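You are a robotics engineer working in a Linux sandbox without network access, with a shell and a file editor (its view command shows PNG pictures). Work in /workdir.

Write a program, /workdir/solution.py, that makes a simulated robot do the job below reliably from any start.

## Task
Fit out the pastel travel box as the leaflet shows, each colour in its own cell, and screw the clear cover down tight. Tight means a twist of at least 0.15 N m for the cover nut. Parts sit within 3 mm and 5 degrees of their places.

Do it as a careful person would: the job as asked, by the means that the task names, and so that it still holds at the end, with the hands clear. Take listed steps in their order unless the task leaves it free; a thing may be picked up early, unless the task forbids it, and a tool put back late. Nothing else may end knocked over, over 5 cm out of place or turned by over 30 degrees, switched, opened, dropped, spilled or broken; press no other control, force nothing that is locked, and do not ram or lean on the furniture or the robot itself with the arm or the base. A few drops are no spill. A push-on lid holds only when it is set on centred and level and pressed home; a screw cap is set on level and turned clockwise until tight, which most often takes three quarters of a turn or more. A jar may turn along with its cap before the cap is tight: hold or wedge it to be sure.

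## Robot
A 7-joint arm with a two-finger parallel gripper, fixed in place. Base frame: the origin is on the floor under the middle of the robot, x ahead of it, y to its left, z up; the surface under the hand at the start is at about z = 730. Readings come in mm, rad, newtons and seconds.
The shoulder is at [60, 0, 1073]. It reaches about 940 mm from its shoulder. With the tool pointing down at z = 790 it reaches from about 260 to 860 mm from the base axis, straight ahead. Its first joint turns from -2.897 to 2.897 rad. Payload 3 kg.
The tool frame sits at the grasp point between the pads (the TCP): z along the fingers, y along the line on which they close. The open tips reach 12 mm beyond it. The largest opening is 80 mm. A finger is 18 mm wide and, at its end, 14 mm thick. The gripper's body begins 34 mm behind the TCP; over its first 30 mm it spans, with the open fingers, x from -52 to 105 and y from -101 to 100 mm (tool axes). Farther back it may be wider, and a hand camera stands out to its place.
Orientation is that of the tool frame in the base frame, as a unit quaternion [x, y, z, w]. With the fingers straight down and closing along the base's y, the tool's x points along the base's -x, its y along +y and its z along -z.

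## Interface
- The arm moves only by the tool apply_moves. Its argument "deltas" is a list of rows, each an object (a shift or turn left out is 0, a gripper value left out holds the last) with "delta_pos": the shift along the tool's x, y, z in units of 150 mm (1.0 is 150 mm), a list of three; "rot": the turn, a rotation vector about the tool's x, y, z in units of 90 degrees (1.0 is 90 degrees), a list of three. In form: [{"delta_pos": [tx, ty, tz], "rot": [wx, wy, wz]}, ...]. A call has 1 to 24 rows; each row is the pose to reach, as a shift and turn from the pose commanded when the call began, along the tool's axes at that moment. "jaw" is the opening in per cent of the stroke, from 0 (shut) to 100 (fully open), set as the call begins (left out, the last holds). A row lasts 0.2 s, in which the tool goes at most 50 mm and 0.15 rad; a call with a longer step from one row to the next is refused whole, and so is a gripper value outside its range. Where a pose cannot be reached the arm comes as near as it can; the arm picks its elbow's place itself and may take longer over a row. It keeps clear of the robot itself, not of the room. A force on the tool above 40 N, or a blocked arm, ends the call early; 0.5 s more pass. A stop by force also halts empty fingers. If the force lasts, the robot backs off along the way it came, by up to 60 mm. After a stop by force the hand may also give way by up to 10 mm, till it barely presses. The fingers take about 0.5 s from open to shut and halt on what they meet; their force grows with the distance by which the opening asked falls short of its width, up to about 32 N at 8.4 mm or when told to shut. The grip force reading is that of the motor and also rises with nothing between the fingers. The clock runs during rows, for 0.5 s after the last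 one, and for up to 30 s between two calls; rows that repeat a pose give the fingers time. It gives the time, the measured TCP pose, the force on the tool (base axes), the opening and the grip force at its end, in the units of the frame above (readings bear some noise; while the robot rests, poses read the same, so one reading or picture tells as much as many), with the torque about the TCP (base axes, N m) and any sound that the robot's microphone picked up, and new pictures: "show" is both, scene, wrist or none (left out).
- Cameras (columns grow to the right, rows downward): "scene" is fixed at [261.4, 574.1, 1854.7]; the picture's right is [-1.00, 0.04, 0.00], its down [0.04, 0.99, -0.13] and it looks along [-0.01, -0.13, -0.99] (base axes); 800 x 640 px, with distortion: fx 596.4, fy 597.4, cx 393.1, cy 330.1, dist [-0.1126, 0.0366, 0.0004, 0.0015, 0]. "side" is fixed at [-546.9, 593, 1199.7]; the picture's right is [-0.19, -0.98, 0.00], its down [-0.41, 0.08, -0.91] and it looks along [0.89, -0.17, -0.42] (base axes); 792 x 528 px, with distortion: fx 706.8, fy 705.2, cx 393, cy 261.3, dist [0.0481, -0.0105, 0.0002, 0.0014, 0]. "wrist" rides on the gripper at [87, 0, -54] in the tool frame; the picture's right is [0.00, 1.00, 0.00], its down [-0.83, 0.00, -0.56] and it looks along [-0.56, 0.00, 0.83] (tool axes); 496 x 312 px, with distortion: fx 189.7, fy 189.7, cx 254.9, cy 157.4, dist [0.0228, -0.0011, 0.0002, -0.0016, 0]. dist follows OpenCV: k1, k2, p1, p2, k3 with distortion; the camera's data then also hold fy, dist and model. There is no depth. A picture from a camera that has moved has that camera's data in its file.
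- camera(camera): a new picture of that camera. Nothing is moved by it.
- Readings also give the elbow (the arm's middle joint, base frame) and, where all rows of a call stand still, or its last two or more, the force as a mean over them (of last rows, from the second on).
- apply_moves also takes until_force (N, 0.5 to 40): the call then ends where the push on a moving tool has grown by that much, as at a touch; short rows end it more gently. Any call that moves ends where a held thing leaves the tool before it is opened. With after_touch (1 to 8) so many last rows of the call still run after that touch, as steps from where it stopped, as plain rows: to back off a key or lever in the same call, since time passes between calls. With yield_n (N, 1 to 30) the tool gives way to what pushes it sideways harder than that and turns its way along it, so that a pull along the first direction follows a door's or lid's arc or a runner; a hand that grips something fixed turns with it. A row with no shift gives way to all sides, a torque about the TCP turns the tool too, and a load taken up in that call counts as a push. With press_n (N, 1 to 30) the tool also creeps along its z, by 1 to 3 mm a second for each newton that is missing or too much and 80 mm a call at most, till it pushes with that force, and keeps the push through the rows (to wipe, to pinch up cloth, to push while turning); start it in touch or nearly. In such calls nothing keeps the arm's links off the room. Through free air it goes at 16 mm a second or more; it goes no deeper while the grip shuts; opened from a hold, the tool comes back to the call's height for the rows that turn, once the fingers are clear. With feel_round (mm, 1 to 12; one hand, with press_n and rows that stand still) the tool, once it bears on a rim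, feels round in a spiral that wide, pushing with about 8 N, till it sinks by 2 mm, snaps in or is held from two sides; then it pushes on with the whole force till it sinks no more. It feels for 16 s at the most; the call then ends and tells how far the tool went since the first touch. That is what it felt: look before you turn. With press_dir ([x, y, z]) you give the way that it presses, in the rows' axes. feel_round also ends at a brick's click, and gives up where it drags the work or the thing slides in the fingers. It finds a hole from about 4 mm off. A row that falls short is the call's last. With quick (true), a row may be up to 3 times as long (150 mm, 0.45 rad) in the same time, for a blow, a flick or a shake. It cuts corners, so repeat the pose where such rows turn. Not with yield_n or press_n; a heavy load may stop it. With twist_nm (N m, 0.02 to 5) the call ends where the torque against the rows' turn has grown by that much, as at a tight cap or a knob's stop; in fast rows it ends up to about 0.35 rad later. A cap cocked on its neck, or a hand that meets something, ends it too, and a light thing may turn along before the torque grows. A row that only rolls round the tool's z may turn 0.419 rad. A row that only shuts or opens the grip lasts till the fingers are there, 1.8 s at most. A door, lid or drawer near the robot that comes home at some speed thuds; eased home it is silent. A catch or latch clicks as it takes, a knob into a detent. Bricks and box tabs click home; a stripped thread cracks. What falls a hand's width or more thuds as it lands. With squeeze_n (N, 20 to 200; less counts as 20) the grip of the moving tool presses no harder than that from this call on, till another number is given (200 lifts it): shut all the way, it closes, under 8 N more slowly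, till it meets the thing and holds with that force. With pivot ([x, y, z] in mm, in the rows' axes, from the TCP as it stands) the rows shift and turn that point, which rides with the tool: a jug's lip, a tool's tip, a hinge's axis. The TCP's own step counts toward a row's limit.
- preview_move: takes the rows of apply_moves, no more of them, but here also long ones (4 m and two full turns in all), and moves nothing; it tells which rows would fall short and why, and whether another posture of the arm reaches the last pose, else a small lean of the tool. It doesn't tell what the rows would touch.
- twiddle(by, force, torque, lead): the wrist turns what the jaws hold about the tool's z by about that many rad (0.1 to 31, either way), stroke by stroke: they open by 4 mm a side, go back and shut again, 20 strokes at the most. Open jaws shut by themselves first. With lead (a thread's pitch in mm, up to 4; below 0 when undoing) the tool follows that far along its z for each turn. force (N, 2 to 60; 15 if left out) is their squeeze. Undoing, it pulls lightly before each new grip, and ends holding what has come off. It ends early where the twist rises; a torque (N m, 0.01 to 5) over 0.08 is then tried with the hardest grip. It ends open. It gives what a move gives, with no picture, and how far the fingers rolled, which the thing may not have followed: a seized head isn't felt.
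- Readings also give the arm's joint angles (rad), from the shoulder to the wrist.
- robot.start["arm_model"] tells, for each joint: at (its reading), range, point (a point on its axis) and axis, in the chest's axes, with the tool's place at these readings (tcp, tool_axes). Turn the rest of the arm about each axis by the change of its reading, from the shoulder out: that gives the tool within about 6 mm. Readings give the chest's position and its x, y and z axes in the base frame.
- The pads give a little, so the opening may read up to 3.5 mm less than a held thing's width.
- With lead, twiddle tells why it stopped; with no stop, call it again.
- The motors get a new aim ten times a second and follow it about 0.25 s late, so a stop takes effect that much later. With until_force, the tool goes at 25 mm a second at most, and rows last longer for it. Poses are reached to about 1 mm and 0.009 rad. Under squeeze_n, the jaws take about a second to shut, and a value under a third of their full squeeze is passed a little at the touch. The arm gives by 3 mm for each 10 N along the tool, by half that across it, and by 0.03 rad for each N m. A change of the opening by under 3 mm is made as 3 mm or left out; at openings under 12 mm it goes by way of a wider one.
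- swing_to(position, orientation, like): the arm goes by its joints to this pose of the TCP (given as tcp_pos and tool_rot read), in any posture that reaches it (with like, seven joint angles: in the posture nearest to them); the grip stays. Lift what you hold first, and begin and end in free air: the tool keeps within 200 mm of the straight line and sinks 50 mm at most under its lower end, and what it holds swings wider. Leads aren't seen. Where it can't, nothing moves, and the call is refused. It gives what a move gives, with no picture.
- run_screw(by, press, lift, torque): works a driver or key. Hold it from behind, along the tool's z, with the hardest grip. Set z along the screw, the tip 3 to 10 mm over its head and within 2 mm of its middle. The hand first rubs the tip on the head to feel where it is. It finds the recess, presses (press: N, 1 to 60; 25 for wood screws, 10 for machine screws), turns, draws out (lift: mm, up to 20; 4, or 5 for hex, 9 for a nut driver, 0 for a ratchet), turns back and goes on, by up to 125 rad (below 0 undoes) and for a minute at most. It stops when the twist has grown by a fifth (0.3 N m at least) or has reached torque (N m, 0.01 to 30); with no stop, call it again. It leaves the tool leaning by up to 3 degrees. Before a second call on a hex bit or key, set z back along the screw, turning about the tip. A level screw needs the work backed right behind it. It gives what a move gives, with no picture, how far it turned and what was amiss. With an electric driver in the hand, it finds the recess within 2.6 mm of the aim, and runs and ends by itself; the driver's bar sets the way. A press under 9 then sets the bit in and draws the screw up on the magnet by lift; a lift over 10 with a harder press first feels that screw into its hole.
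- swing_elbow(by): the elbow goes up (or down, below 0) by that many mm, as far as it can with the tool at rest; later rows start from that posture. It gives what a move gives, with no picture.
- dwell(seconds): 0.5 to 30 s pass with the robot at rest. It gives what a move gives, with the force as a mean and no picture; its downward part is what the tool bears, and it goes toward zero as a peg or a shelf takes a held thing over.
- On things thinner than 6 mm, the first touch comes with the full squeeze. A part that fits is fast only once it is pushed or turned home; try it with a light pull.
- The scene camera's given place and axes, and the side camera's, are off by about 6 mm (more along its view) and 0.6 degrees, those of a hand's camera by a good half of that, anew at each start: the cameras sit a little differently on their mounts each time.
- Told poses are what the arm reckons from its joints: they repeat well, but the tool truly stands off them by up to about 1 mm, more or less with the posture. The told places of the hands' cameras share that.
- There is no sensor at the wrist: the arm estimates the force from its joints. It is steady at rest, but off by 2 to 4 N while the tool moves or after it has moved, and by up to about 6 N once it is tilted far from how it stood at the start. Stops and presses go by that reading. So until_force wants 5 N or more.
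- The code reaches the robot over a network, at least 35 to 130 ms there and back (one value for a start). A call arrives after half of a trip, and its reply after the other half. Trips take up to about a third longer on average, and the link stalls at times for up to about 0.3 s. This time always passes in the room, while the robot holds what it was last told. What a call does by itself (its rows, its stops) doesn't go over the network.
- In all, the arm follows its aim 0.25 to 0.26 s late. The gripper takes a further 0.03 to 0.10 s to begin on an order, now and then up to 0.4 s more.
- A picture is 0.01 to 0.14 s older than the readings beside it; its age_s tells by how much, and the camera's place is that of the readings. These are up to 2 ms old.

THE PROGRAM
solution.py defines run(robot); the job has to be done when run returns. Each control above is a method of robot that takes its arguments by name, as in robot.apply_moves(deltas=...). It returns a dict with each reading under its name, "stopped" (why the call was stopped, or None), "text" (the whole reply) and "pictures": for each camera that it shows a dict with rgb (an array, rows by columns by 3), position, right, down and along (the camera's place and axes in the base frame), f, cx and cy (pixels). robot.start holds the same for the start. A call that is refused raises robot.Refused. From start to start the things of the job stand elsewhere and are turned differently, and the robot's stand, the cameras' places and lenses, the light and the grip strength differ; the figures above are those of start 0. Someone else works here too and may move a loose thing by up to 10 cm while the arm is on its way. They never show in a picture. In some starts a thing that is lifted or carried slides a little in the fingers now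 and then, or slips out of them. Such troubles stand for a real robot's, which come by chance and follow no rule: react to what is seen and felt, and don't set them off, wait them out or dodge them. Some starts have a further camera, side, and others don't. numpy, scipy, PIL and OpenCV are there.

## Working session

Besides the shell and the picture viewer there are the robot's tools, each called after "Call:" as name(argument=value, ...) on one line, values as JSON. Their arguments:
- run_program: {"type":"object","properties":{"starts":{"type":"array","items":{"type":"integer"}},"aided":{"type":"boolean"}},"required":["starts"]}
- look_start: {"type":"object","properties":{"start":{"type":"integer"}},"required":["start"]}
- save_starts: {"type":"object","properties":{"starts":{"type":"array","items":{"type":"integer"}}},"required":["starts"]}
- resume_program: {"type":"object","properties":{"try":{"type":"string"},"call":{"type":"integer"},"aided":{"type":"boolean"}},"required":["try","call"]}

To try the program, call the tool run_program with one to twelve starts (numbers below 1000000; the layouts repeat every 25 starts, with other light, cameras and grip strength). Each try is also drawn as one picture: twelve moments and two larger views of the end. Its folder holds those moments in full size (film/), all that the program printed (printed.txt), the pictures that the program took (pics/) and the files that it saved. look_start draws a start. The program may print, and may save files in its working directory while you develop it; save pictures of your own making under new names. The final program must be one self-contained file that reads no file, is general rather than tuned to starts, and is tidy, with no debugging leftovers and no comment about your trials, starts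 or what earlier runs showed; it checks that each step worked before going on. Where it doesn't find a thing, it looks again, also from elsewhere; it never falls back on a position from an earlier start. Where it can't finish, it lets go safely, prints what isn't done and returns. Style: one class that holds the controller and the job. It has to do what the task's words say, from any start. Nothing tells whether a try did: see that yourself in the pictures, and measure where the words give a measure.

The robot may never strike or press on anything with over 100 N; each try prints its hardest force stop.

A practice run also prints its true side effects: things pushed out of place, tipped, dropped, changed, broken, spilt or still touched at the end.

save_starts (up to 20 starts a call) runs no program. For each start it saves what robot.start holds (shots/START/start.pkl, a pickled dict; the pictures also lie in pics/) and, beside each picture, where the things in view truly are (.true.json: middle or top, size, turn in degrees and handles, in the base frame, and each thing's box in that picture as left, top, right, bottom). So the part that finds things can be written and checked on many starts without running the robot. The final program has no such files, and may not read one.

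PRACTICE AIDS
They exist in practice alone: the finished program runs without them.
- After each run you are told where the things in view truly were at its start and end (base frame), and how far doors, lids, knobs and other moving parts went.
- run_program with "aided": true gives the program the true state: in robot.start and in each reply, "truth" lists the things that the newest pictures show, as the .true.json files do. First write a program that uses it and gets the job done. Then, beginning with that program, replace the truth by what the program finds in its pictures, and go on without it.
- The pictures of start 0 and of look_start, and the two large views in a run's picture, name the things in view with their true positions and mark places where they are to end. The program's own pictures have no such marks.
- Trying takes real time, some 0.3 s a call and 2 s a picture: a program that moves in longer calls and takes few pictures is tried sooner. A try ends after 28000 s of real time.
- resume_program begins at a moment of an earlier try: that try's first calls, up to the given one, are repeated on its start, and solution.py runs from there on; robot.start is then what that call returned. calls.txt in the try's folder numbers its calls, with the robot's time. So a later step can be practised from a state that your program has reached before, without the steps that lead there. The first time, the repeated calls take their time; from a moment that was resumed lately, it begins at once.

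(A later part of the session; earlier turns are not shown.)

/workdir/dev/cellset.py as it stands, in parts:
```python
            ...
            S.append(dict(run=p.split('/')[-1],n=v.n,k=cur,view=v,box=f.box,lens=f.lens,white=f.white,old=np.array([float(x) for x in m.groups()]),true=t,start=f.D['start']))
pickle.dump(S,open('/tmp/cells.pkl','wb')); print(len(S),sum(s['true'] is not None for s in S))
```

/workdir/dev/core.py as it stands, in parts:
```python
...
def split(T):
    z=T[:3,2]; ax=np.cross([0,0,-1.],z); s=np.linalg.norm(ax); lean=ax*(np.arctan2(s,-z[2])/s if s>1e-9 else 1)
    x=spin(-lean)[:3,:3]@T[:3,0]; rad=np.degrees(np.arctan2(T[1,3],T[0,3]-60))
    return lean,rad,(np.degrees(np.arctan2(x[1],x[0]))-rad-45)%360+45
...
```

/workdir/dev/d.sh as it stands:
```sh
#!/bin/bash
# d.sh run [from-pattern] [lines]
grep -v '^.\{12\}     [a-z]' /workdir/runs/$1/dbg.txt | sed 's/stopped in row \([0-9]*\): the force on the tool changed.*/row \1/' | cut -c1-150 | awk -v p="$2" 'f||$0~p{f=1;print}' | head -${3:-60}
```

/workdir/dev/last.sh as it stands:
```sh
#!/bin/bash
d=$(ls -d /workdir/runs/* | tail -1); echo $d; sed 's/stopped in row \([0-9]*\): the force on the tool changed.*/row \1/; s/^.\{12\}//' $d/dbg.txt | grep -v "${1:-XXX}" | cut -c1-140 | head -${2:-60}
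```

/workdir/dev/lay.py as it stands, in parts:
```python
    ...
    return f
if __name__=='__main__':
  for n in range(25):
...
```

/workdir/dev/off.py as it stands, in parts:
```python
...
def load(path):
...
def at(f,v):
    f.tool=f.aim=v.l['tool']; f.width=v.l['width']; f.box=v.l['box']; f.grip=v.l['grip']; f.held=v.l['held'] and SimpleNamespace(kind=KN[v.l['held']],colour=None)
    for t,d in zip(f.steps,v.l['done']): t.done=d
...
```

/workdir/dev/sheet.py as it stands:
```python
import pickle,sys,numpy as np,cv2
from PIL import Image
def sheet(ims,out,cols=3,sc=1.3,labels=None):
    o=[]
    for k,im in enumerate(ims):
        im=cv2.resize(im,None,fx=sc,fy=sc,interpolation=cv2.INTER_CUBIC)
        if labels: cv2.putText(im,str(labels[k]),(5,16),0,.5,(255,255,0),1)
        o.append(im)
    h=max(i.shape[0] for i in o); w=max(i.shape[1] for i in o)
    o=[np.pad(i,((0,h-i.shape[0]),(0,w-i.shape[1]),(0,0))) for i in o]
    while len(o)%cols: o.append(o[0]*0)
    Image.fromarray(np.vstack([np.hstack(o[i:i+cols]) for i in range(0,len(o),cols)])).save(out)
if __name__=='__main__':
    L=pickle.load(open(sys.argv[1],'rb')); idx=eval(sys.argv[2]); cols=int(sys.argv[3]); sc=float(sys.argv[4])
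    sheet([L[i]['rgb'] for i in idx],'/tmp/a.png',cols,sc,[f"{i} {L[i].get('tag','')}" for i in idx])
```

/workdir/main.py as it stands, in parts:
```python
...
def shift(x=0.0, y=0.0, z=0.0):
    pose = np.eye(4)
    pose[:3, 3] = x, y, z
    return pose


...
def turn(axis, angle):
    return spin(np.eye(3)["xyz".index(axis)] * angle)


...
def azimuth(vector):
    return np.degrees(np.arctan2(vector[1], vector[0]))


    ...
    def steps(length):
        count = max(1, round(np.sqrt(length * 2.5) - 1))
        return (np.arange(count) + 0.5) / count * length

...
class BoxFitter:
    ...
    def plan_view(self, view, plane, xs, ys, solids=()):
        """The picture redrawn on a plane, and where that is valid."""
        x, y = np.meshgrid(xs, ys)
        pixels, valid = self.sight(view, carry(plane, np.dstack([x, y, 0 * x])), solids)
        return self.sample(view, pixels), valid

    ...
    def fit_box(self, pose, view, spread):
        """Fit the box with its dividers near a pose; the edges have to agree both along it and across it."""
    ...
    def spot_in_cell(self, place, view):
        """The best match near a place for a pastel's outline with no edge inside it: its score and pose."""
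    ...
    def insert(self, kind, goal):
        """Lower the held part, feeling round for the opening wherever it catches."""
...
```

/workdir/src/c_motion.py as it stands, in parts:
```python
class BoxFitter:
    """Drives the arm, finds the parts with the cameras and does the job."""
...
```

Call:
resume_program(try="039_start50", call=67)

```text
start 50: the program ran to its end; ended at 253 s after 89 calls; force stops 0; side effects: none; picture: runs/042_start50/film.png
truly, at the start (base frame, mm): pastel travel box middle [429.0, 387.0, 764.0], turned -45.0 degrees; short divider middle [203.0, 771.0, 745.0], turned 126.0 degrees; short divider middle [448.0, 571.0, 747.0], turned -45.0 degrees; short divider middle [593.0, 404.0, 747.0], turned -45.0 degrees; long divider middle [327.0, 284.0, 747.0], turned -45.0 degrees; long divider middle [352.0, 310.0, 747.0], turned -45.0 degrees; jumbo pastel middle [215.0, 587.0, 748.0], turned -46.0 degrees; jumbo pastel middle [98.0, 517.0, 748.0], turned 58.0 degrees; jumbo pastel middle [150.0, 436.0, 748.0], turned 30.0 degrees; jumbo pastel middle [122.0, 667.0, 748.0], turned -89.0 degrees; jumbo pastel middle [51.0, 560.0, 748.0], turned 67.0 degrees; jumbo pastel middle [375.0, 713.0, 748.0], turned -93.0 degrees; jumbo pastel middle [175.0, 634.0, 748.0], turned 51.0 degrees; jumbo pastel middle [315.0, 571.0, 748.0], turned -49.0 degrees; jumbo pastel middle [186.0, 525.0, 748.0], turned -101.0 degrees; jumbo pastel middle [273.0, 696.0, 748.0], turned -106.0 degrees
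truly, at the end (base frame, mm): pastel travel box middle [430.0, 387.0, 764.0], turned -45.0 degrees; short divider middle [482.0, 349.0, 755.0], turned 45.0 degrees; short divider middle [391.0, 440.0, 755.0], turned -135.0 degrees; short divider middle [437.0, 395.0, 755.0], turned 45.0 degrees; long divider middle [327.0, 284.0, 747.0], turned -45.0 degrees; long divider middle [352.0, 310.0, 747.0], turned -45.0 degrees; jumbo pastel middle [215.0, 587.0, 748.0], turned -46.0 degrees; jumbo pastel middle [98.0, 517.0, 748.0], turned 58.0 degrees; jumbo pastel middle [150.0, 436.0, 748.0], turned 30.0 degrees; jumbo pastel middle [122.0, 667.0, 748.0], turned -89.0 degrees; jumbo pastel middle [51.0, 560.0, 748.0], turned 67.0 degrees; jumbo pastel middle [375.0, 713.0, 748.0], turned -93.0 degrees; jumbo pastel middle [175.0, 634.0, 748.0], turned 51.0 degrees; jumbo pastel middle [315.0, 571.0, 748.0], turned -49.0 degrees; jumbo pastel middle [186.0, 525.0, 748.0], turned -101.0 degrees; jumbo pastel middle [273.0, 696.0, 748.0], turned -106.0 degrees
```

```bash
cd /workdir && dev/last.sh "box \[\|grip \|^     [a-z]" 40
```

```text
/workdir/runs/042_start50
 == 0 short divider real 0
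   no grasp [-117.2 134.4 8.4 | 0.2 p0.0 r0.1] 7.0
   locate [0]  [-117.2 134.5 8.1 | 0.2 p0.0 r0.0] 0.64
   push [-34.2 136.6 23.0 | 90.2 p30.0 r0.0] [-110.    -0.4    0. ]
   pushed 110.3
   locate [1]  [-217.1 134.1 8.0 | 0.2 p-0.0 r0.0] 0.56
   locate [1, 2]  [-217.3 134.0 8.2 | 0.1 p0.0 r0.0] 0.61
   take [-259.2 134.0 20.9 | 0.2 p10.0 r-0.0] gap 3.3 cost 2.3 direct True t 1.3 w 3.4 [40.0 -0.0 19.9 | 0.0 p10.0 r-0.0]
   goal [-63.2 42.3 29.7 | -89.7 p10.1 r-0.1] off [3.9 0.4 -24.0 | 0.2 p0.2 r-0.1]
   STOP [-64.7 41.7 37.2 | -90.0 p0.1 r0.0] F [0.8 0.3 1. ] w 0.0 row 8
   proud 0.2
   STOP [-65.0 -40.7 37.1 | -90.0 p0.1 r0.0] F [-0.1 -1.   2.1] w 0.0 row 8
   proud 0.1
   inspect 5 [-0.5 0.5 0.0 | 0.0 p0.0 r-0.0] 0.65 
 == 1 short divider real 62
   locate [6]  [104.1 118.5 8.0 | 0.2 p-0.0 r0.0] 0.55
   locate [6, 7]  [103.9 118.3 8.2 | 0.1 p-0.0 r0.1] 0.52
   take [94.2 111.3 21.9 | 0.2 p-0.0 r-18.0] gap 2.7 cost 3.5 direct True t 3.9 w 3.0 [10.9 -0.0 14.7 | 0.0 p0.0 r-0.0]
   goal [0.3 -11.4 31.9 | 89.9 p0.1 r0.1] off [0.1 -0.1 -24.8 | 0.2 p-0.0 r0.0]
   STOP [0.3 -10.5 30.7 | 89.8 p0.3 r-0.0] F [ 0.8 -0.6  0.7] w 3.0 row 8
   STOP [0.1 42.2 36.9 | 89.8 p0.1 r0.0] F [ 1.6 -0.5  2.7] w 0.0 row 8
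   proud -0.1
   STOP [0.2 -40.9 37.0 | 89.8 p0.0 r-0.1] F [0.  0.7 1. ] w 0.0 row 8
   proud 0.0
   inspect 10 [0.9 0.2 0.0 | -0.1 p-0.0 r-0.0] 0.65 
 == 2 short divider real 98
   locate [11]  [-432.1 102.7 6.1 | 171.5 p-6.9 r-2.4] 0.6
   locate [11, 12]  [-431.5 102.0 7.2 | 171.0 p-7.6 r-2.6] 0.62
   take [-431.4 102.2 17.1 | -8.1 p-3.1 r-2.4] gap 4.7 cost 0.7 direct True t 0.0 w 3.4 [-0.7 0.0 11.0 | 180.0 p10.0 r0.0]
   goal [64.6 -3.4 27.1 | -90.0 p-10.1 r-0.0] off [-4.8 -0.3 -25.4 | 0.1 p-0.2 r0.0]
   STOP [65.1 -2.9 27.2 | -90.1 p-9.9 r-0.0] F [0.5 0.2 2.6] w 3.4 row 8
   STOP [64.6 41.5 36.9 | -90.0 p0.2 r0.2] F [0.9 0.2 2.4] w 0.0 row 8
   proud -0.1
   STOP [64.7 -41.0 37.4 | -90.0 p0.2 r0.2] F [ 0.2 -1.3  1.9] w 0.0 row 8
   proud 0.4
   inspect 15 [-0.4 -0.4 -0.0 | -0.0 p0.0 r-0.0] 0.65 
```

```bash
cd /workdir && dev/d.sh 039_start46 "== 14 grey" 12 | cut -c1-120; grep " grey 0\." runs/039_start46/dbg.txt | cut -c1-100; grep " nut 0\." runs/039_start46/dbg.txt | cut -c1-100;  dev/d.sh 039_start46 "== 19 nut" 26 | grep -v "box \[" | cut -c1-130; echo; grep -E "inspect.*(grey|black)|drag" runs/039_start51/dbg.txt | cut -c1-120
```

```text
 368  490.8  == 14 grey real 481
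 370  494.4    locate [101] grey [-333.2 137.5 8.9 | 99.4 p0.1 r-0.0] 0.5
 370  494.4    take [-332.8 135.5 23.2 | -80.6 p-10.1 r-0.0] gap 9.8 cost 0.7 direct True t 0.0 w 39.9 
 370  494.4    TROUBLE the pastel is not where it was
 370  494.4  == recover
 374  499.9  box [102] [-0.1 -0.0 0.0 | 0.1 p0.0 r0.0] 0.7 0.69 
 374  499.9  box [102] [-0.1 -0.0 0.0 | 0.1 p0.0 r0.0] 0.7 0.69 
 374  499.9  regain 102 [-0.1 -0.0 0.0 | 0.1 p0.0 r0.0]
 423  565.9  survey 5 to pic 126
 423  565.9  == 14 grey real 562
 425  582.9    locate [127] grey [-332.6 136.9 9.5 | 98.2 p0.0 r-0.0] 0.37
 427  584.3    locate [127, 128] grey [-332.9 136.9 9.7 | 98.4 p0.1 r-0.0] 0.36
  66   79.7      grey 0.5 [-333.2 137.5 8.9 | 99.4 p0.1 r-0.0]
 423  565.9      grey 0.53 [-333.2 137.5 9.0 | 99.2 p0.0 r-0.0]
  66   79.7      nut 0.63 [428.3 -136.7 2.5 | 176.2 p55.6 r-0.0]
  66   79.7      nut 0.36 [444.4 40.4 -1.1 | 0.0 p-0.0 r0.0]
 423  565.9      nut 0.62 [428.2 -136.7 2.5 | 177.4 p54.4 r-0.0]
 797 1031.6      nut 0.36 [444.3 40.4 -1.1 | 0.0 p-0.0 r0.0]
 874 1173.2      nut 0.66 [161.3 -120.9 7.9 | 0.0 p-0.0 r0.0]
 744  963.9  == 19 nut real 945
 744  963.9    TROUBLE the nut is not to be seen
 744  963.9  == recover
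 749  974.8  regain 168 [0.1 0.0 0.0 | 0.0 p0.0 r0.0]
 797 1031.6  survey 1 to pic 192
 797 1031.6  == 19 nut real 999
 799 1048.2    locate [193]  [445.4 40.6 0.9 | 5.0 p54.7 r-0.0] 0.37
 803 1061.2    locate [193, 194]  [440.6 39.9 2.5 | -172.7 p81.3 r-0.0] 0.49
 806 1071.7    locate [193, 195]  [440.1 39.9 3.8 | -172.7 p84.2 r0.0] 0.54
 810 1077.6    take [441.1 40.0 9.2 | -172.7 p-8.7 r0.0] gap 4.3 cost 9.6 direct False t 3.6 w 23.1 [1.9 -0.0 6.7 | 0.0 p-90.0 r-0
 810 1077.6    set down [160.0 -110.0 14.1 | -82.3 p58.0 r-0.0]
 812 1083.0    settle [160.3 -111.9 60.8 | -82.3 p-32.0 r0.0] [-0.2  0.1 -0.2] [-0.1 -0.  -0.1] [-0.4  0.6  0.6  2.5 -0.2 -0.3 -0.
 818 1103.9    locate [196]  [160.0 -110.0 14.1 | -82.3 p58.0 r-0.0] 0.54
 818 1103.9    take [159.5 -106.6 21.2 | -82.3 p18.0 r0.0] gap 6.7 cost 6.6 direct False t 6.9 w 39.9 
 818 1103.9    TROUBLE the nut is not where it was
 818 1103.9  == recover
 823 1111.0  regain 197 [0.2 -0.0 0.0 | -0.0 p0.0 r0.0]
 874 1173.2  survey 1 to pic 221
 874 1173.2  == 19 nut real 1106
 876 1185.9    locate [222]  [160.7 -120.7 7.2 | 0.0 p0.0 r0.0] 0.78
 878 1187.3    locate [222, 223]  [160.7 -120.6 7.6 | 0.0 p-0.0 r-0.0] 0.74
 882 1192.8    take [160.7 -120.7 15.4 | -90.0 p-0.0 r-0.0] gap 3.4 cost 0.0 direct True t 0.1 w 23.1 [-0.1 0.0 8.3 | -90.0 p-0.0 

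 307  443.8    drag [-33.0 0.2 40.0 | 89.7 p0.0 r0.0] -> [-31.4 0.2 40.0 | 90.0 p0.0 r0.0]
 317  464.5    drag [-32.9 0.7 40.0 | 90.0 p0.0 r0.0] -> [-31.4 -0.1 40.0 | 90.0 p0.0 r0.0]
 401  567.5    inspect 106 [0.8 -1.2 -0.0 | -0.5 p0.0 r0.0] 0.34 grey
 401  567.5    drag [-31.2 -39.3 40.0 | 89.5 p0.0 r0.0] -> [-32.0 -38.2 40.0 | 90.0 p0.0 r0.0]
 410  582.9    inspect 107 [-0.3 0.7 -0.0 | 3.8 p0.0 r0.0] 0.3 grey
 410  582.9    drag [-31.8 -37.3 40.0 | 93.8 p0.0 r0.0] -> [-31.5 -38.0 40.0 | 90.0 p0.0 r0.0]
 419  596.8    inspect 108 [1.6 1.5 0.0 | 0.4 p-0.0 r-0.0] 0.35 grey
 419  596.8    drag [-29.9 -36.6 40.0 | 90.4 p0.0 r0.0] -> [-31.4 -38.1 40.0 | 90.0 p0.0 r0.0]
 428  611.0    inspect 109 [-0.1 1.3 -0.0 | 0.0 p0.0 r0.0] 0.33 grey
 448  635.6    drag [33.7 -37.9 40.0 | 89.8 p0.0 r0.0] -> [32.3 -38.3 40.0 | 89.9 p0.0 r0.0]
 476  676.3    inspect 120 [-0.3 0.4 -0.1 | -0.2 p0.0 r-0.0] 0.61 black
 496  694.0  inspect 130 [-0.2 1.4 -0.0 | -3.0 p-0.0 r-0.0] 0.35 grey
 500  697.1  inspect 132 [-0.3 0.5 -0.1 | -0.1 p0.0 r0.0] 0.58 black
```

```bash
cd /workdir && cat > /tmp/v.py <<'E'
import sys; sys.path.insert(0,'/workdir/dev')
from off import *
ims=[];lab=[]
for r,n in ((51,106),(51,107),(51,108),(51,109),(51,130),(48,None),(52,None),(46,101)):
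    f,V=load(f'039_start{r}')
    if n is None: n=[int(l.split()[3]) for l in open(f.path+'/dbg.txt') if 'inspect' in l and 'grey' in l][0]
    v=V[n]; at(f,v); st=f.steps[14]
    f.box,_=f.fit_box(f.box,v,3); P=f.box@st.place if r!=46 else f.bench@shift(-333,137,9.5)@turn('z',99)
    sc,g=f.spot_in_cell(P,v); e=inv(P)@g
    a=f.plan_view(v,P@shift(z=8),np.arange(-150,150)/4,np.arange(-100,100)/4)[0]; m=np.median(a)
    ims.append(np.clip((a-m)*3+128,0,255).astype('u1')); lab.append(f'{r} {n} {sc:.2f} {e[:2,3]} {azimuth(e[:3,0]):.0f}')
sheet(ims,'/tmp/a.png',4,1,lab)
E
python /tmp/v.py; grep -h "locate.*grey" runs/03[19]_*/dbg.txt | awk '{print $NF}' | sort -n | head -12 | tr '\n' ' '; grep -h "inspect.*grey" runs/039_*/dbg.txt | awk '{print $(NF-1)}' | sort -n | tr '\n' ' '
```

```text
0.35 0.35 0.36 0.36 0.36 0.36 0.37 0.37 0.38 0.38 0.38 0.39 0.3 0.33 0.34 0.35 0.35 0.35 0.36 0.36 0.39 0.42 0.42 0.42 0.43 0.44 0.44 0.45 0.47 0.47 0.48 0.48 0.48 0.48 0.49 0.51 0.52 0.52 
```

View /tmp/a.png

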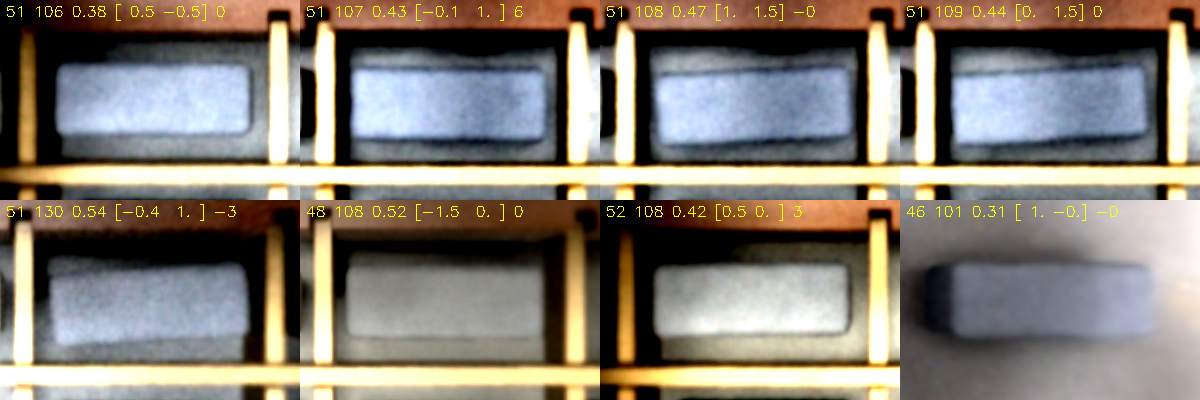

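```bash
cd /workdir && cat > /tmp/c3.py <<'E'
import sys; sys.path.insert(0,'/workdir/dev')
from off import *
S=pickle.load(open('/tmp/cells.pkl','rb')); f=BoxFitter(SimpleNamespace(start=S[0]['start']))
def span(self, view, frame, half, play, breadth, K, lo, hi):
    offsets = np.arange(-4 * (half + play + 2), 4 * (half + play + 2) + 1) / 4
    image = self.plan_view(view, frame @ shift(z=8), offsets, np.arange(-breadth, breadth + 0.1, 0.5))[0]
    logs = np.log(image + 15).mean(0)
    slopes = norm(np.gradient(2 * logs - logs.mean(1, keepdims=True), 0.25, axis=0), axis=1)
    edge = slopes / (slopes + K)
    return max((edge[[i - h, i + h]].mean() + edge[[i - h, i + h]].min() - 2*edge[i - h + 10:i + h - 9].max(), offsets[i])
               for i in np.flatnonzero(abs(offsets) <= play) for h in range(int(4 * half) - lo, int(4 * half) + hi+1))
def D(self,place,view,K=.15,lo=4,hi=1):
    a,y,yaw=max((*span(self,view,place@turn('z',yaw+90),9.5,8,18,K,lo,hi),yaw) for yaw in range(-18,19))
    P=place@turn('z',yaw)@shift(y=y); b,x=span(self,view,P,25,6,6,K,lo,hi)
    return a,b,P@shift(x)
def one(a):
    i,kw=a; s=S[i]; f.box,f.lens,f.white=s['box'],s['lens'],s['white']; st=f.steps[s['k']]
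    a,b,p=D(f,f.box@st.place,s['view'],**kw); e=inv(f.box@st.place)@p
    a2,b2=D(f,f.box@f.steps[s['k']+4].place,s['view'],**kw)[:2] if s['k']<13 and i%3==0 else (np.nan,np.nan)
    return [a,*e[:2,3],azimuth(e[:3,0]),b,a2,b2]
if __name__=='__main__':
  from multiprocessing import Pool
  cv2.setNumThreads(0); np.set_printoptions(precision=2)
  g,V=load('039_start51')
  for kw in eval(sys.argv[1]):
    R=np.array(Pool(2).map(one,[(i,kw) for i in range(len(S))])); E=[]; n=0
    for s,r in zip(S,R):
        ref=s['true'] if s['true'] is not None else s['old'][:2]
        if norm(r[1:3]-ref)>1.7 or abs(r[3])>2.5:
            n+=1
            if n<7: print('   ',s['run'][-7:],s['n'],f.steps[s['k']].colour,r[:5],'old',s['old'][[0,1,3]],'true',s['true'])
        elif s['true'] is not None: E.append([*(r[1:3]-ref),r[3]])
    m=np.minimum(R[:,0],R[:,4]); print(kw,'bad',n,np.mean(E,0),np.std(E,0),'score',np.percentile(m,[0,2,10,50]),'empty',np.nanpercentile(np.minimum(R[:,5],R[:,6]),[50,90,100]))
    o=[]
    for n in (106,107,108,109,130):
        at(g,V[n]); g.box,_=g.fit_box(g.box,V[n],3); P=g.box@g.steps[14].place; a,b,p=D(g,P,V[n],**kw); e=inv(P)@p; o.append(f'{e[:2,3]}{azimuth(e[:3,0]):.0f} {min(a,b):.2f}')
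    print('   ',*o)
E
time python /tmp/c3.py "[{},dict(K=.3,lo=4,hi=2)]"
```

```text
    _start1 71 yellow [ 1.03  0.78 -0.46  3.    0.67] old [-0.1 -0.5  0.2] true [-0.15 -0.67]
    _start1 131 teal [ 0.92  0.7  -0.56 -5.    0.68] old [ 0.4 -0.3  0.1] true [ 1.45 -0.48]
    _start1 152 white [ 1.07  0.51 -0.22  3.    1.06] old [ 0.4 -0.8  0.1] true [-0.37 -1.31]
    _start2 106 teal [ 1.03  0.52  0.21 -4.    0.89] old [0.4 0.  0. ] true [ 0.04 -0.1 ]
    _start3 92 pink [ 0.88 -0.28  0.49  3.    0.82] old [-0.1 -0.1 -0. ] true [-0.63 -0.01]
    _start4 99 yellow [ 0.99  1.49 -0.13 -5.    1.02] old [ 1.6 -0.2 -0.6] true [0.95 0.7 ]
{} bad 33 [-0.01  0.22  0.06] [0.47 0.5  1.05] score [0.4  0.53 0.73 0.98] empty [0.42 0.53 0.61]
    [ 0.5  -0.26]-1 0.97 [-0.75  1.  ]-0 0.87 [0.84 1.71]-3 0.88 [-0.41  1.28]-4 0.91 [-0.16  1.26]-4 0.77
    start13 86 teal [ 1.2   1.52  0.42 -3.    1.03] old [ 1.5  0.4 -0.7] true [1.59 0.2 ]
    start14 62 yellow [ 0.97 -0.27  0.23  5.    1.09] old [-0.4  0.6  0.5] true [-0.53  1.12]
    start15 112 brown [1.1  1.   0.   0.   1.01] old [-4.3 -0.1 -0.2] true None
    start16 59 yellow [ 1.05 -0.02  0.25  4.    0.95] old [0.6 0.  0.2] true [-0.1  -0.06]
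    start17 87 teal [ 1.11  0.01  0.25 -3.    0.98] old [ 0.   0.2 -0.7] true [-0.1   0.52]
    start18 114 brown [ 0.83 -1.75  0.03 -1.    0.62] old [4.3 0.  0.4] true None
{'K': 0.3, 'lo': 4, 'hi': 2} bad 8 [-0.01  0.2  -0.08] [0.49 0.49 0.9 ] score [0.44 0.54 0.75 0.99] empty [0.34 0.42 0.5 ]
    [ 0.5  -0.25]-0 0.78 [-0.75  1.  ]0 0.74 [0.84 1.71]-3 0.72 [-0.41  1.28]-4 0.77 [-0.16  1.26]-4 0.62
real	1m42.104s
user	3m15.708s
sys	0m0.996s
```

```bash
cd /workdir && time python /tmp/c3.py "[dict(K=1,lo=4,hi=2),dict(K=10,lo=4,hi=2)]"
```

```text
    start15 112 brown [ 0.76  1.   -0.25  0.    0.69] old [-4.3 -0.1 -0.2] true None
    start18 114 brown [ 0.46 -1.75  0.   -0.    0.35] old [4.3 0.  0.4] true None
{'K': 1, 'lo': 4, 'hi': 2} bad 2 [-0.02  0.15 -0.09] [0.47 0.46 0.62] score [0.29 0.33 0.42 0.69] empty [0.15 0.19 0.22]
    [ 0.25 -0.25]0 0.37 [-0.75  1.  ]-0 0.38 [0.84 1.71]-3 0.36 [-0.41  1.28]-4 0.37 [-0.16  1.26]-4 0.30
    start15 112 brown [ 0.14  1.   -0.25  0.    0.12] old [-4.3 -0.1 -0.2] true None
    start18 114 brown [ 0.07 -1.75  0.   -0.    0.05] old [4.3 0.  0.4] true None
{'K': 10, 'lo': 4, 'hi': 2} bad 2 [-0.03  0.12 -0.07] [0.47 0.44 0.59] score [0.04 0.05 0.06 0.12] empty [0.02 0.03 0.04]
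    [ 0.25 -0.25]-0 0.05 [-0.75  1.  ]0 0.05 [0.84 1.71]-3 0.05 [-0.64  1.55]-4 0.05 [-0.16  1.26]-4 0.04
real	1m54.417s
user	3m38.169s
sys	0m0.992s
```

```bash
cd /workdir && wc -l src/*.py && cat /tmp/c3.py && cat src/f_parts.py
```

```text
  173 src/a_geometry.py
  101 src/b_constants.py
  159 src/c_motion.py
  163 src/d_vision.py
  107 src/e_box.py
  195 src/f_parts.py
  294 src/g_hands.py
  223 src/h_job.py
 1415 total
import sys; sys.path.insert(0,'/workdir/dev')
from off import *
S=pickle.load(open('/tmp/cells.pkl','rb')); f=BoxFitter(SimpleNamespace(start=S[0]['start']))
def span(self, view, frame, half, play, breadth, K, lo, hi):
    offsets = np.arange(-4 * (half + play + 2), 4 * (half + play + 2) + 1) / 4
    image = self.plan_view(view, frame @ shift(z=8), offsets, np.arange(-breadth, breadth + 0.1, 0.5))[0]
    logs = np.log(image + 15).mean(0)
    slopes = norm(np.gradient(2 * logs - logs.mean(1, keepdims=True), 0.25, axis=0), axis=1)
    edge = slopes / (slopes + K)
    return max((edge[[i - h, i + h]].mean() + edge[[i - h, i + h]].min() - 2*edge[i - h + 10:i + h - 9].max(), offsets[i])
               for i in np.flatnonzero(abs(offsets) <= play) for h in range(int(4 * half) - lo, int(4 * half) + hi+1))
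def D(self,place,view,K=.15,lo=4,hi=1):
    a,y,yaw=max((*span(self,view,place@turn('z',yaw+90),9.5,8,18,K,lo,hi),yaw) for yaw in range(-18,19))
    P=place@turn('z',yaw)@shift(y=y); b,x=span(self,view,P,25,6,6,K,lo,hi)
    return a,b,P@shift(x)
def one(a):
    i,kw=a; s=S[i]; f.box,f.lens,f.white=s['box'],s['lens'],s['white']; st=f.steps[s['k']]
    a,b,p=D(f,f.box@st.place,s['view'],**kw); e=inv(f.box@st.place)@p
    a2,b2=D(f,f.box@f.steps[s['k']+4].place,s['view'],**kw)[:2] if s['k']<13 and i%3==0 else (np.nan,np.nan)
    return [a,*e[:2,3],azimuth(e[:3,0]),b,a2,b2]
if __name__=='__main__':
  from multiprocessing import Pool
  cv2.setNumThreads(0); np.set_printoptions(precision=2)
  g,V=load('039_start51')
  for kw in eval(sys.argv[1]):
    R=np.array(Pool(2).map(one,[(i,kw) for i in range(len(S))])); E=[]; n=0
    for s,r in zip(S,R):
        ref=s['true'] if s['true'] is not None else s['old'][:2]
        if norm(r[1:3]-ref)>1.7 or abs(r[3])>2.5:
            n+=1
            if n<7: print('   ',s['run'][-7:],s['n'],f.steps[s['k']].colour,r[:5],'old',s['old'][[0,1,3]],'true',s['true'])
        elif s['true'] is not None: E.append([*(r[1:3]-ref),r[3]])
    m=np.minimum(R[:,0],R[:,4]); print(kw,'bad',n,np.mean(E,0),np.std(E,0),'score',np.percentile(m,[0,2,10,50]),'empty',np.nanpercentile(np.minimum(R[:,5],R[:,6]),[50,90,100]))
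    o=[]
    for n in (106,107,108,109,130):
        at(g,V[n]); g.box,_=g.fit_box(g.box,V[n],3); P=g.box@g.steps[14].place; a,b,p=D(g,P,V[n],**kw); e=inv(P)@p; o.append(f'{e[:2,3]}{azimuth(e[:3,0]):.0f} {min(a,b):.2f}')
    print('   ',*o)
    # ---- the loose parts ----

    def plan(self, views, level, xs, ys):
        """Fuse views on a level above the mat into plans of oriented edges, warm colour and brightness."""
        x, y = np.meshgrid(xs, ys)
        points = carry(self.bench, np.dstack([x, y, 0 * x + level]))
        sums, total = np.zeros((4,) + x.shape, np.float32), 1e-3
        for view in views:
            image, valid = self.plan_view(view, self.bench @ shift(z=level), xs, ys,
                                          moved(self.bench, LEAFLET.solids[:1]))
            weight = cv2.erode(np.uint8(valid), np.ones((3, 3))) * unit(points - self.eye(view)[:3, 3])[..., 2] ** 4
            logs = np.log(image / self.white + 15, dtype=np.float32)
            light = logs.mean(2, keepdims=True)
            tones = np.dstack([light, 2 * (logs - light)]) / 8
            square = ((cv2.Sobel(tones, -1, 1, 0) + 1j * cv2.Sobel(tones, -1, 0, 1)) ** 2).sum(2)
            edge = square / (abs(square) + 0.06 * np.sqrt(abs(square)) + 1e-9)
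            sums += weight * np.array([edge.real, edge.imag, np.clip((logs @ WARM - 0.12) / 0.25, 0, 1), light[..., 0]])
            total = total + weight
        return sums / total

    @staticmethod
    def likeness(kind, plans, yaw, in_box):
        """How much the plans look like a part turned by yaw, at every place."""
        cosines, sines, warm, light = plans
        if kind is PASTEL or kind in DIVIDERS and in_box:
            end, side = kind.half[[0, 2]] - (1, 0.5)
            edge = cosines * np.cos(np.radians(2 * yaw), dtype="f") + sines * np.sin(np.radians(2 * yaw), dtype="f")
            sides = np.array([-taps(edge, yaw, np.linspace(6 - end, end - 6, 7), [y]).mean(0) for y in (-side, side)]
                             + [taps(edge, yaw, [x], (-4, 0, 4)).mean(0) for x in (-end, end)])
            clutter = taps(abs(edge), yaw, np.linspace(9 - end, end - 9, 6), [0]).mean(0)
            return (sides.mean(0) + sides.min(0)) / 2 - 0.3 * clutter
        if kind in DIVIDERS:
            end = kind.half[0]
            line = taps(warm, yaw, np.arange(6 - end, end - 4, 8), [0])
            flanks = [taps(warm, yaw, np.arange(6 - end, end - 4, 16), [y]).mean(0) for y in (-16, 16)]
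            beyond = taps(warm, yaw, (-end - 10, -end - 5, end + 5, end + 10), [0]).mean(0)
            return (line.min(0) + line.mean(0)) / 2 - 0.7 * np.maximum(*flanks) - 0.3 * beyond
        disc = cv2.blur(warm, (7, 7))
        disc = disc - (taps(disc, 0, (-17, 17), (-17, 17)).mean(0) + taps(disc, 45, (-17, 17), (-17, 17)).mean(0)) / 2
        if kind is NUT:
            return disc
        ring = np.minimum(*(taps(light, angle, (-3.5, 3.5), (-3.5, 3.5)).min(0) for angle in (0, 45))) - light
        return np.clip(taps(maximum_filter(ring, 5), yaw, (-STUD_X, STUD_X), [0]).min(0) * 5, 0, 1) * disc

    def candidates(self, views, kinds, xs, ys, ground=0):
        """Rough poses of parts, the likeliest first: beside the box or, with a ground, that high up in it."""
        x, y = np.meshgrid(xs, ys)
        over_box = self.over_box(carry(self.bench, np.dstack([x, y, 0 * x])))
        found = {kind.name: [] for kind in kinds}
        for level in {level for kind in kinds for level in kind.levels}:
            plans = self.plan(views, ground + level, xs, ys)
            plans[:3] *= ~over_box | (ground > 0)
            for kind in (kind for kind in kinds if level in kind.levels):
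                best, yaws = np.zeros(x.shape), np.zeros(x.shape)
                for yaw in np.arange(0, 180, kind.yaw_step):
                    score = self.likeness(kind, plans, yaw, ground > 0)
                    yaws[score > best] = yaw
                    best = np.maximum(best, score)
                peaks = (best == maximum_filter(best, 11)) & (best > 0.12) & (over_box == (ground > 0))
                found[kind.name] += [(s, self.bench @ shift(u, v, ground + level - kind.rise) @ turn("z", yaw))
                                     for s, u, v, yaw in zip(best[peaks], x[peaks], y[peaks], yaws[peaks])]
        return {name: sorted(poses, key=lambda c: -c[0]) for name, poses in found.items()}

    def spot_in_cell(self, place, view):
        """The best match near a place for a pastel's outline with no edge inside it: its score and pose."""
        xs, ys = np.arange(-70, 71) / 2, np.arange(-44, 45) / 2
        best = (-np.inf, None)
        for yaw in outward(18, 3):
            plane = place @ turn("z", yaw)
            logs = np.log(self.plan_view(view, plane @ shift(z=8), xs, ys)[0] + 15)
            slopes = norm(np.gradient(2 * logs - logs.mean(2, keepdims=True), 0.5, axis=(0, 1)), axis=3)
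            sides, ends = (cv2.blur(slope / (slope + 0.15), size) for slope, size in zip(slopes, ((80, 1), (1, 24))))
            border = np.array([np.roll(ends, 49, 1), np.roll(ends, -49, 1), np.roll(sides, 18, 0), np.roll(sides, -18, 0)])
            score = border.mean(0) + border.min(0) - maximum_filter(ends, (1, 90)) - maximum_filter(sides, (28, 1))
            score[(abs(xs) > 7) | (abs(ys) > 9)[:, None]] = -1
            row, column = np.unravel_index(score.argmax(), score.shape)
            if score.max() > best[0]:
                best = (score.max(), plane @ shift(xs[column], ys[row]))
        return best

    def over_box(self, points):
        return (abs(carry(inv(self.box), points)[..., :2]) < (164, 72)).all(-1)

    def facing_views(self, views, pose, count=4):
        """The views that show a place best."""
        def merit(view):
            way = pose[:3, 3] - self.eye(view)[:3, 3]
            return self.sight(view, carry(pose, CORNERS * 12))[1].mean() * -way[2] / norm(way) ** 2

        return [view for view in sorted(views, key=merit, reverse=True)[:count] if merit(view) > 0]

    def examine(self, kind, pose, views, solids):
        """Fit a part at a rough pose: level on the ground or, where that is doubtful, as else it may lie."""
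        quarter = uprighting(pose) if kind in DIVIDERS else np.eye(4)
        axes = abs(quarter[:3, :3])
        outside = abs(carry(inv(self.bench), pose[:3, 3])[0]) - MAT_X
        upright = shift(*pose[:3, 3]) @ turn("z", azimuth(pose[:3, 0]))
        level = upright @ inv(quarter)
        level[2, 3] = self.bench[2, 3] - MAT_STEP * (outside > 0) + axes[:, 2] @ kind.half
        spread = np.r_[axes @ (3, 3, 0.7), axes @ (0.3, 0.3, min(4, 200 / kind.half[0]) * (kind is not NUT))]
        best, quality = (pose, 0) if self.over_box(pose[:3, 3]) else self.fit(kind, level, views, spread, solids)
        on_edge = abs(outside) < kind.half[0]
        if quality < 0.5 or on_edge:
            handicap, freedom = 0.02 if on_edge else 0.08, min(6, 400 / kind.half[0])
            for guess in [pose] + [upright @ rest for rest in kind.rests]:
                other, agreement = self.fit(kind, guess, views, (3, 3, 4, 6, freedom, freedom), solids)
                if agreement - handicap > quality:
                    best, quality = other, agreement - handicap
        if kind is NUT and angle_between(best[:3, 2], UP) > 10:
            best = best @ turn("z", azimuth(best[2]))
        return best @ uprighting(best) if kind is PASTEL else best, quality

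    def detect(self, kind, guesses, views, place):
        """Add to the known parts those of a kind that the views bear out, at lists of rough poses or at its place."""
        def examine(pose):
            return self.examine(kind, pose, self.facing_views(views, pose), taken)

        wanted = [step.colour for step in self.steps if step.kind is kind and not step.done]
        taken, found = self.scenery(), []
        occupied = [solid for solid in taken if solid[1] is not COVER.half] + moved(self.bench, HOLDERS) * (kind is NUT)
        fits = [] if place is None else [(*examine(place @ shift(z=3)), 0.3, True)]
        for candidates in guesses:
            tried = []
            for score, pose in candidates:
                fresh = all(norm((pose - other)[:2, 3]) > 12 for other in tried) and len(tried) < len(wanted) + 5
                if fresh and gaps([(pose, np.array([2, 2, 1]))], occupied).min() > 0:
                    tried.append(pose)
                    fits.append((*examine(pose), score, False))
        for pose, quality, _, fitted in sorted(fits, key=lambda f: -f[1] - 0.3 * f[2]):
            free = fitted or gaps(moved(pose, kind.solids), taken).min() > -3
            if quality > 0.33 and free and self.has_hue(kind, pose, views):
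                found.append(SimpleNamespace(kind=kind, pose=pose, quality=quality, colour=None))
                taken = taken + moved(pose, kind.solids)
        self.parts += self.name_colours(found, wanted, views) if kind is PASTEL else found[:len(wanted)]

    def name_colours(self, pastels, colours, views):
        """Match pastels with colours one to one, leaving out those that look like none."""
        misfits = np.array([[self.misfit(shade, colour) for colour in colours]
                            for shade in (self.shade(PASTEL, part.pose, views) for part in pastels)]).reshape(-1, len(colours))
        costs = np.minimum(misfits, 0.5) - 0.6 * np.array([part.quality for part in pastels])[:, None]
        for row, column in zip(*linear_sum_assignment(costs)):
            pastels[row].colour = colours[column] if misfits[row, column] < 0.5 else None
        return [part for part in pastels if part.colour]

    @staticmethod
    def misfit(shade, colour):
        return norm((shade - SHADES[colour]) * (1, 0.7, 0.6))

    def look_at(self, spots, height):
        """Views of points from given headings, each from a little elsewhere than before."""
        views = []
        for point, yaw in spots:
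            try:
                self.travel(self.vantage(point + self.random.uniform(-15, 15, 3), yaw, height))
                views.append(self.look())
            except Trouble:
                continue
        return views

    def survey(self, step=None):
        """Look over the whole bench and find the loose parts anew; look for a step's part in the box too."""
        spots = ([(x, 110, -90) for x in (0, 250, 430)] + [(x, -110, -90) for x in (430, 250, 0, -250, -480)]
                 + [(x, 110, -90) for x in (-250, -480)] + [(x, 0, 0) for x in range(-540, 441, 140)])
        views = self.look_at([(carry(self.bench, (x, y, 10)), yaw) for x, y, yaw in spots], 230)
        self.bench, _ = self.fit(MAT, self.bench, views, (2, 1, 0, 0, 0, 0.3), self.fixtures(), 20)
        kinds = [kind for kind in KINDS if any(other.kind is kind and not other.done for other in self.steps)]
        candidates = self.candidates(views, kinds, np.arange(-660, 500, CELL), np.arange(-206, 290, CELL))
        guesses = {kind.name: [candidates[kind.name]] for kind in kinds}
        if step:
            close = self.look_at([(carry(self.box, (x, 0, RIM)), yaw) for yaw in (-90, 0) for x in (-110, 0, 110)], 160)
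            xs, ys = (np.arange(-230, 231, CELL) + middle for middle in (inv(self.bench) @ self.box)[:2, 3])
            guesses[step.kind.name] += [self.candidates(close, [step.kind], xs, ys, ground)[step.kind.name]
                                        for ground in (FLOOR, 20, RIM)]
            views += close
        self.parts = []
        for kind in kinds:
            self.detect(kind, guesses[kind.name], views, self.box @ step.place if step and step.kind is kind else None)

    def shade(self, kind, pose, views):
        """Two measures of a part's hue, and its brightness against the ground round it."""
        shades, top = [], kind.half[2] * (kind not in DIVIDERS)
        for view in self.facing_views(views, pose):
            face = np.median(self.colours([view], pose @ shift(z=top), kind.half[:2] * 0.6), 0)
            ground = np.median(self.colours([view], pose @ shift(z=-top), (70, 70)), 0)
            red, green, blue = np.log(face / self.white + 10)
            shades.append([red - green, green - blue, np.log((face.max() + 10) / (ground.max() + 10))])
        return np.median(shades or [np.zeros(3)], 0)

    def has_hue(self, kind, pose, views):
        """Whether a divider or a nut has the colour of its material."""
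        if not hasattr(kind, "hue"):
            return True
        hue = self.shade(kind, pose, views)[:2]
        return norm(hue) > 0.4 * norm(kind.hue) and abs(azimuth(hue) - azimuth(kind.hue)) < 15
```

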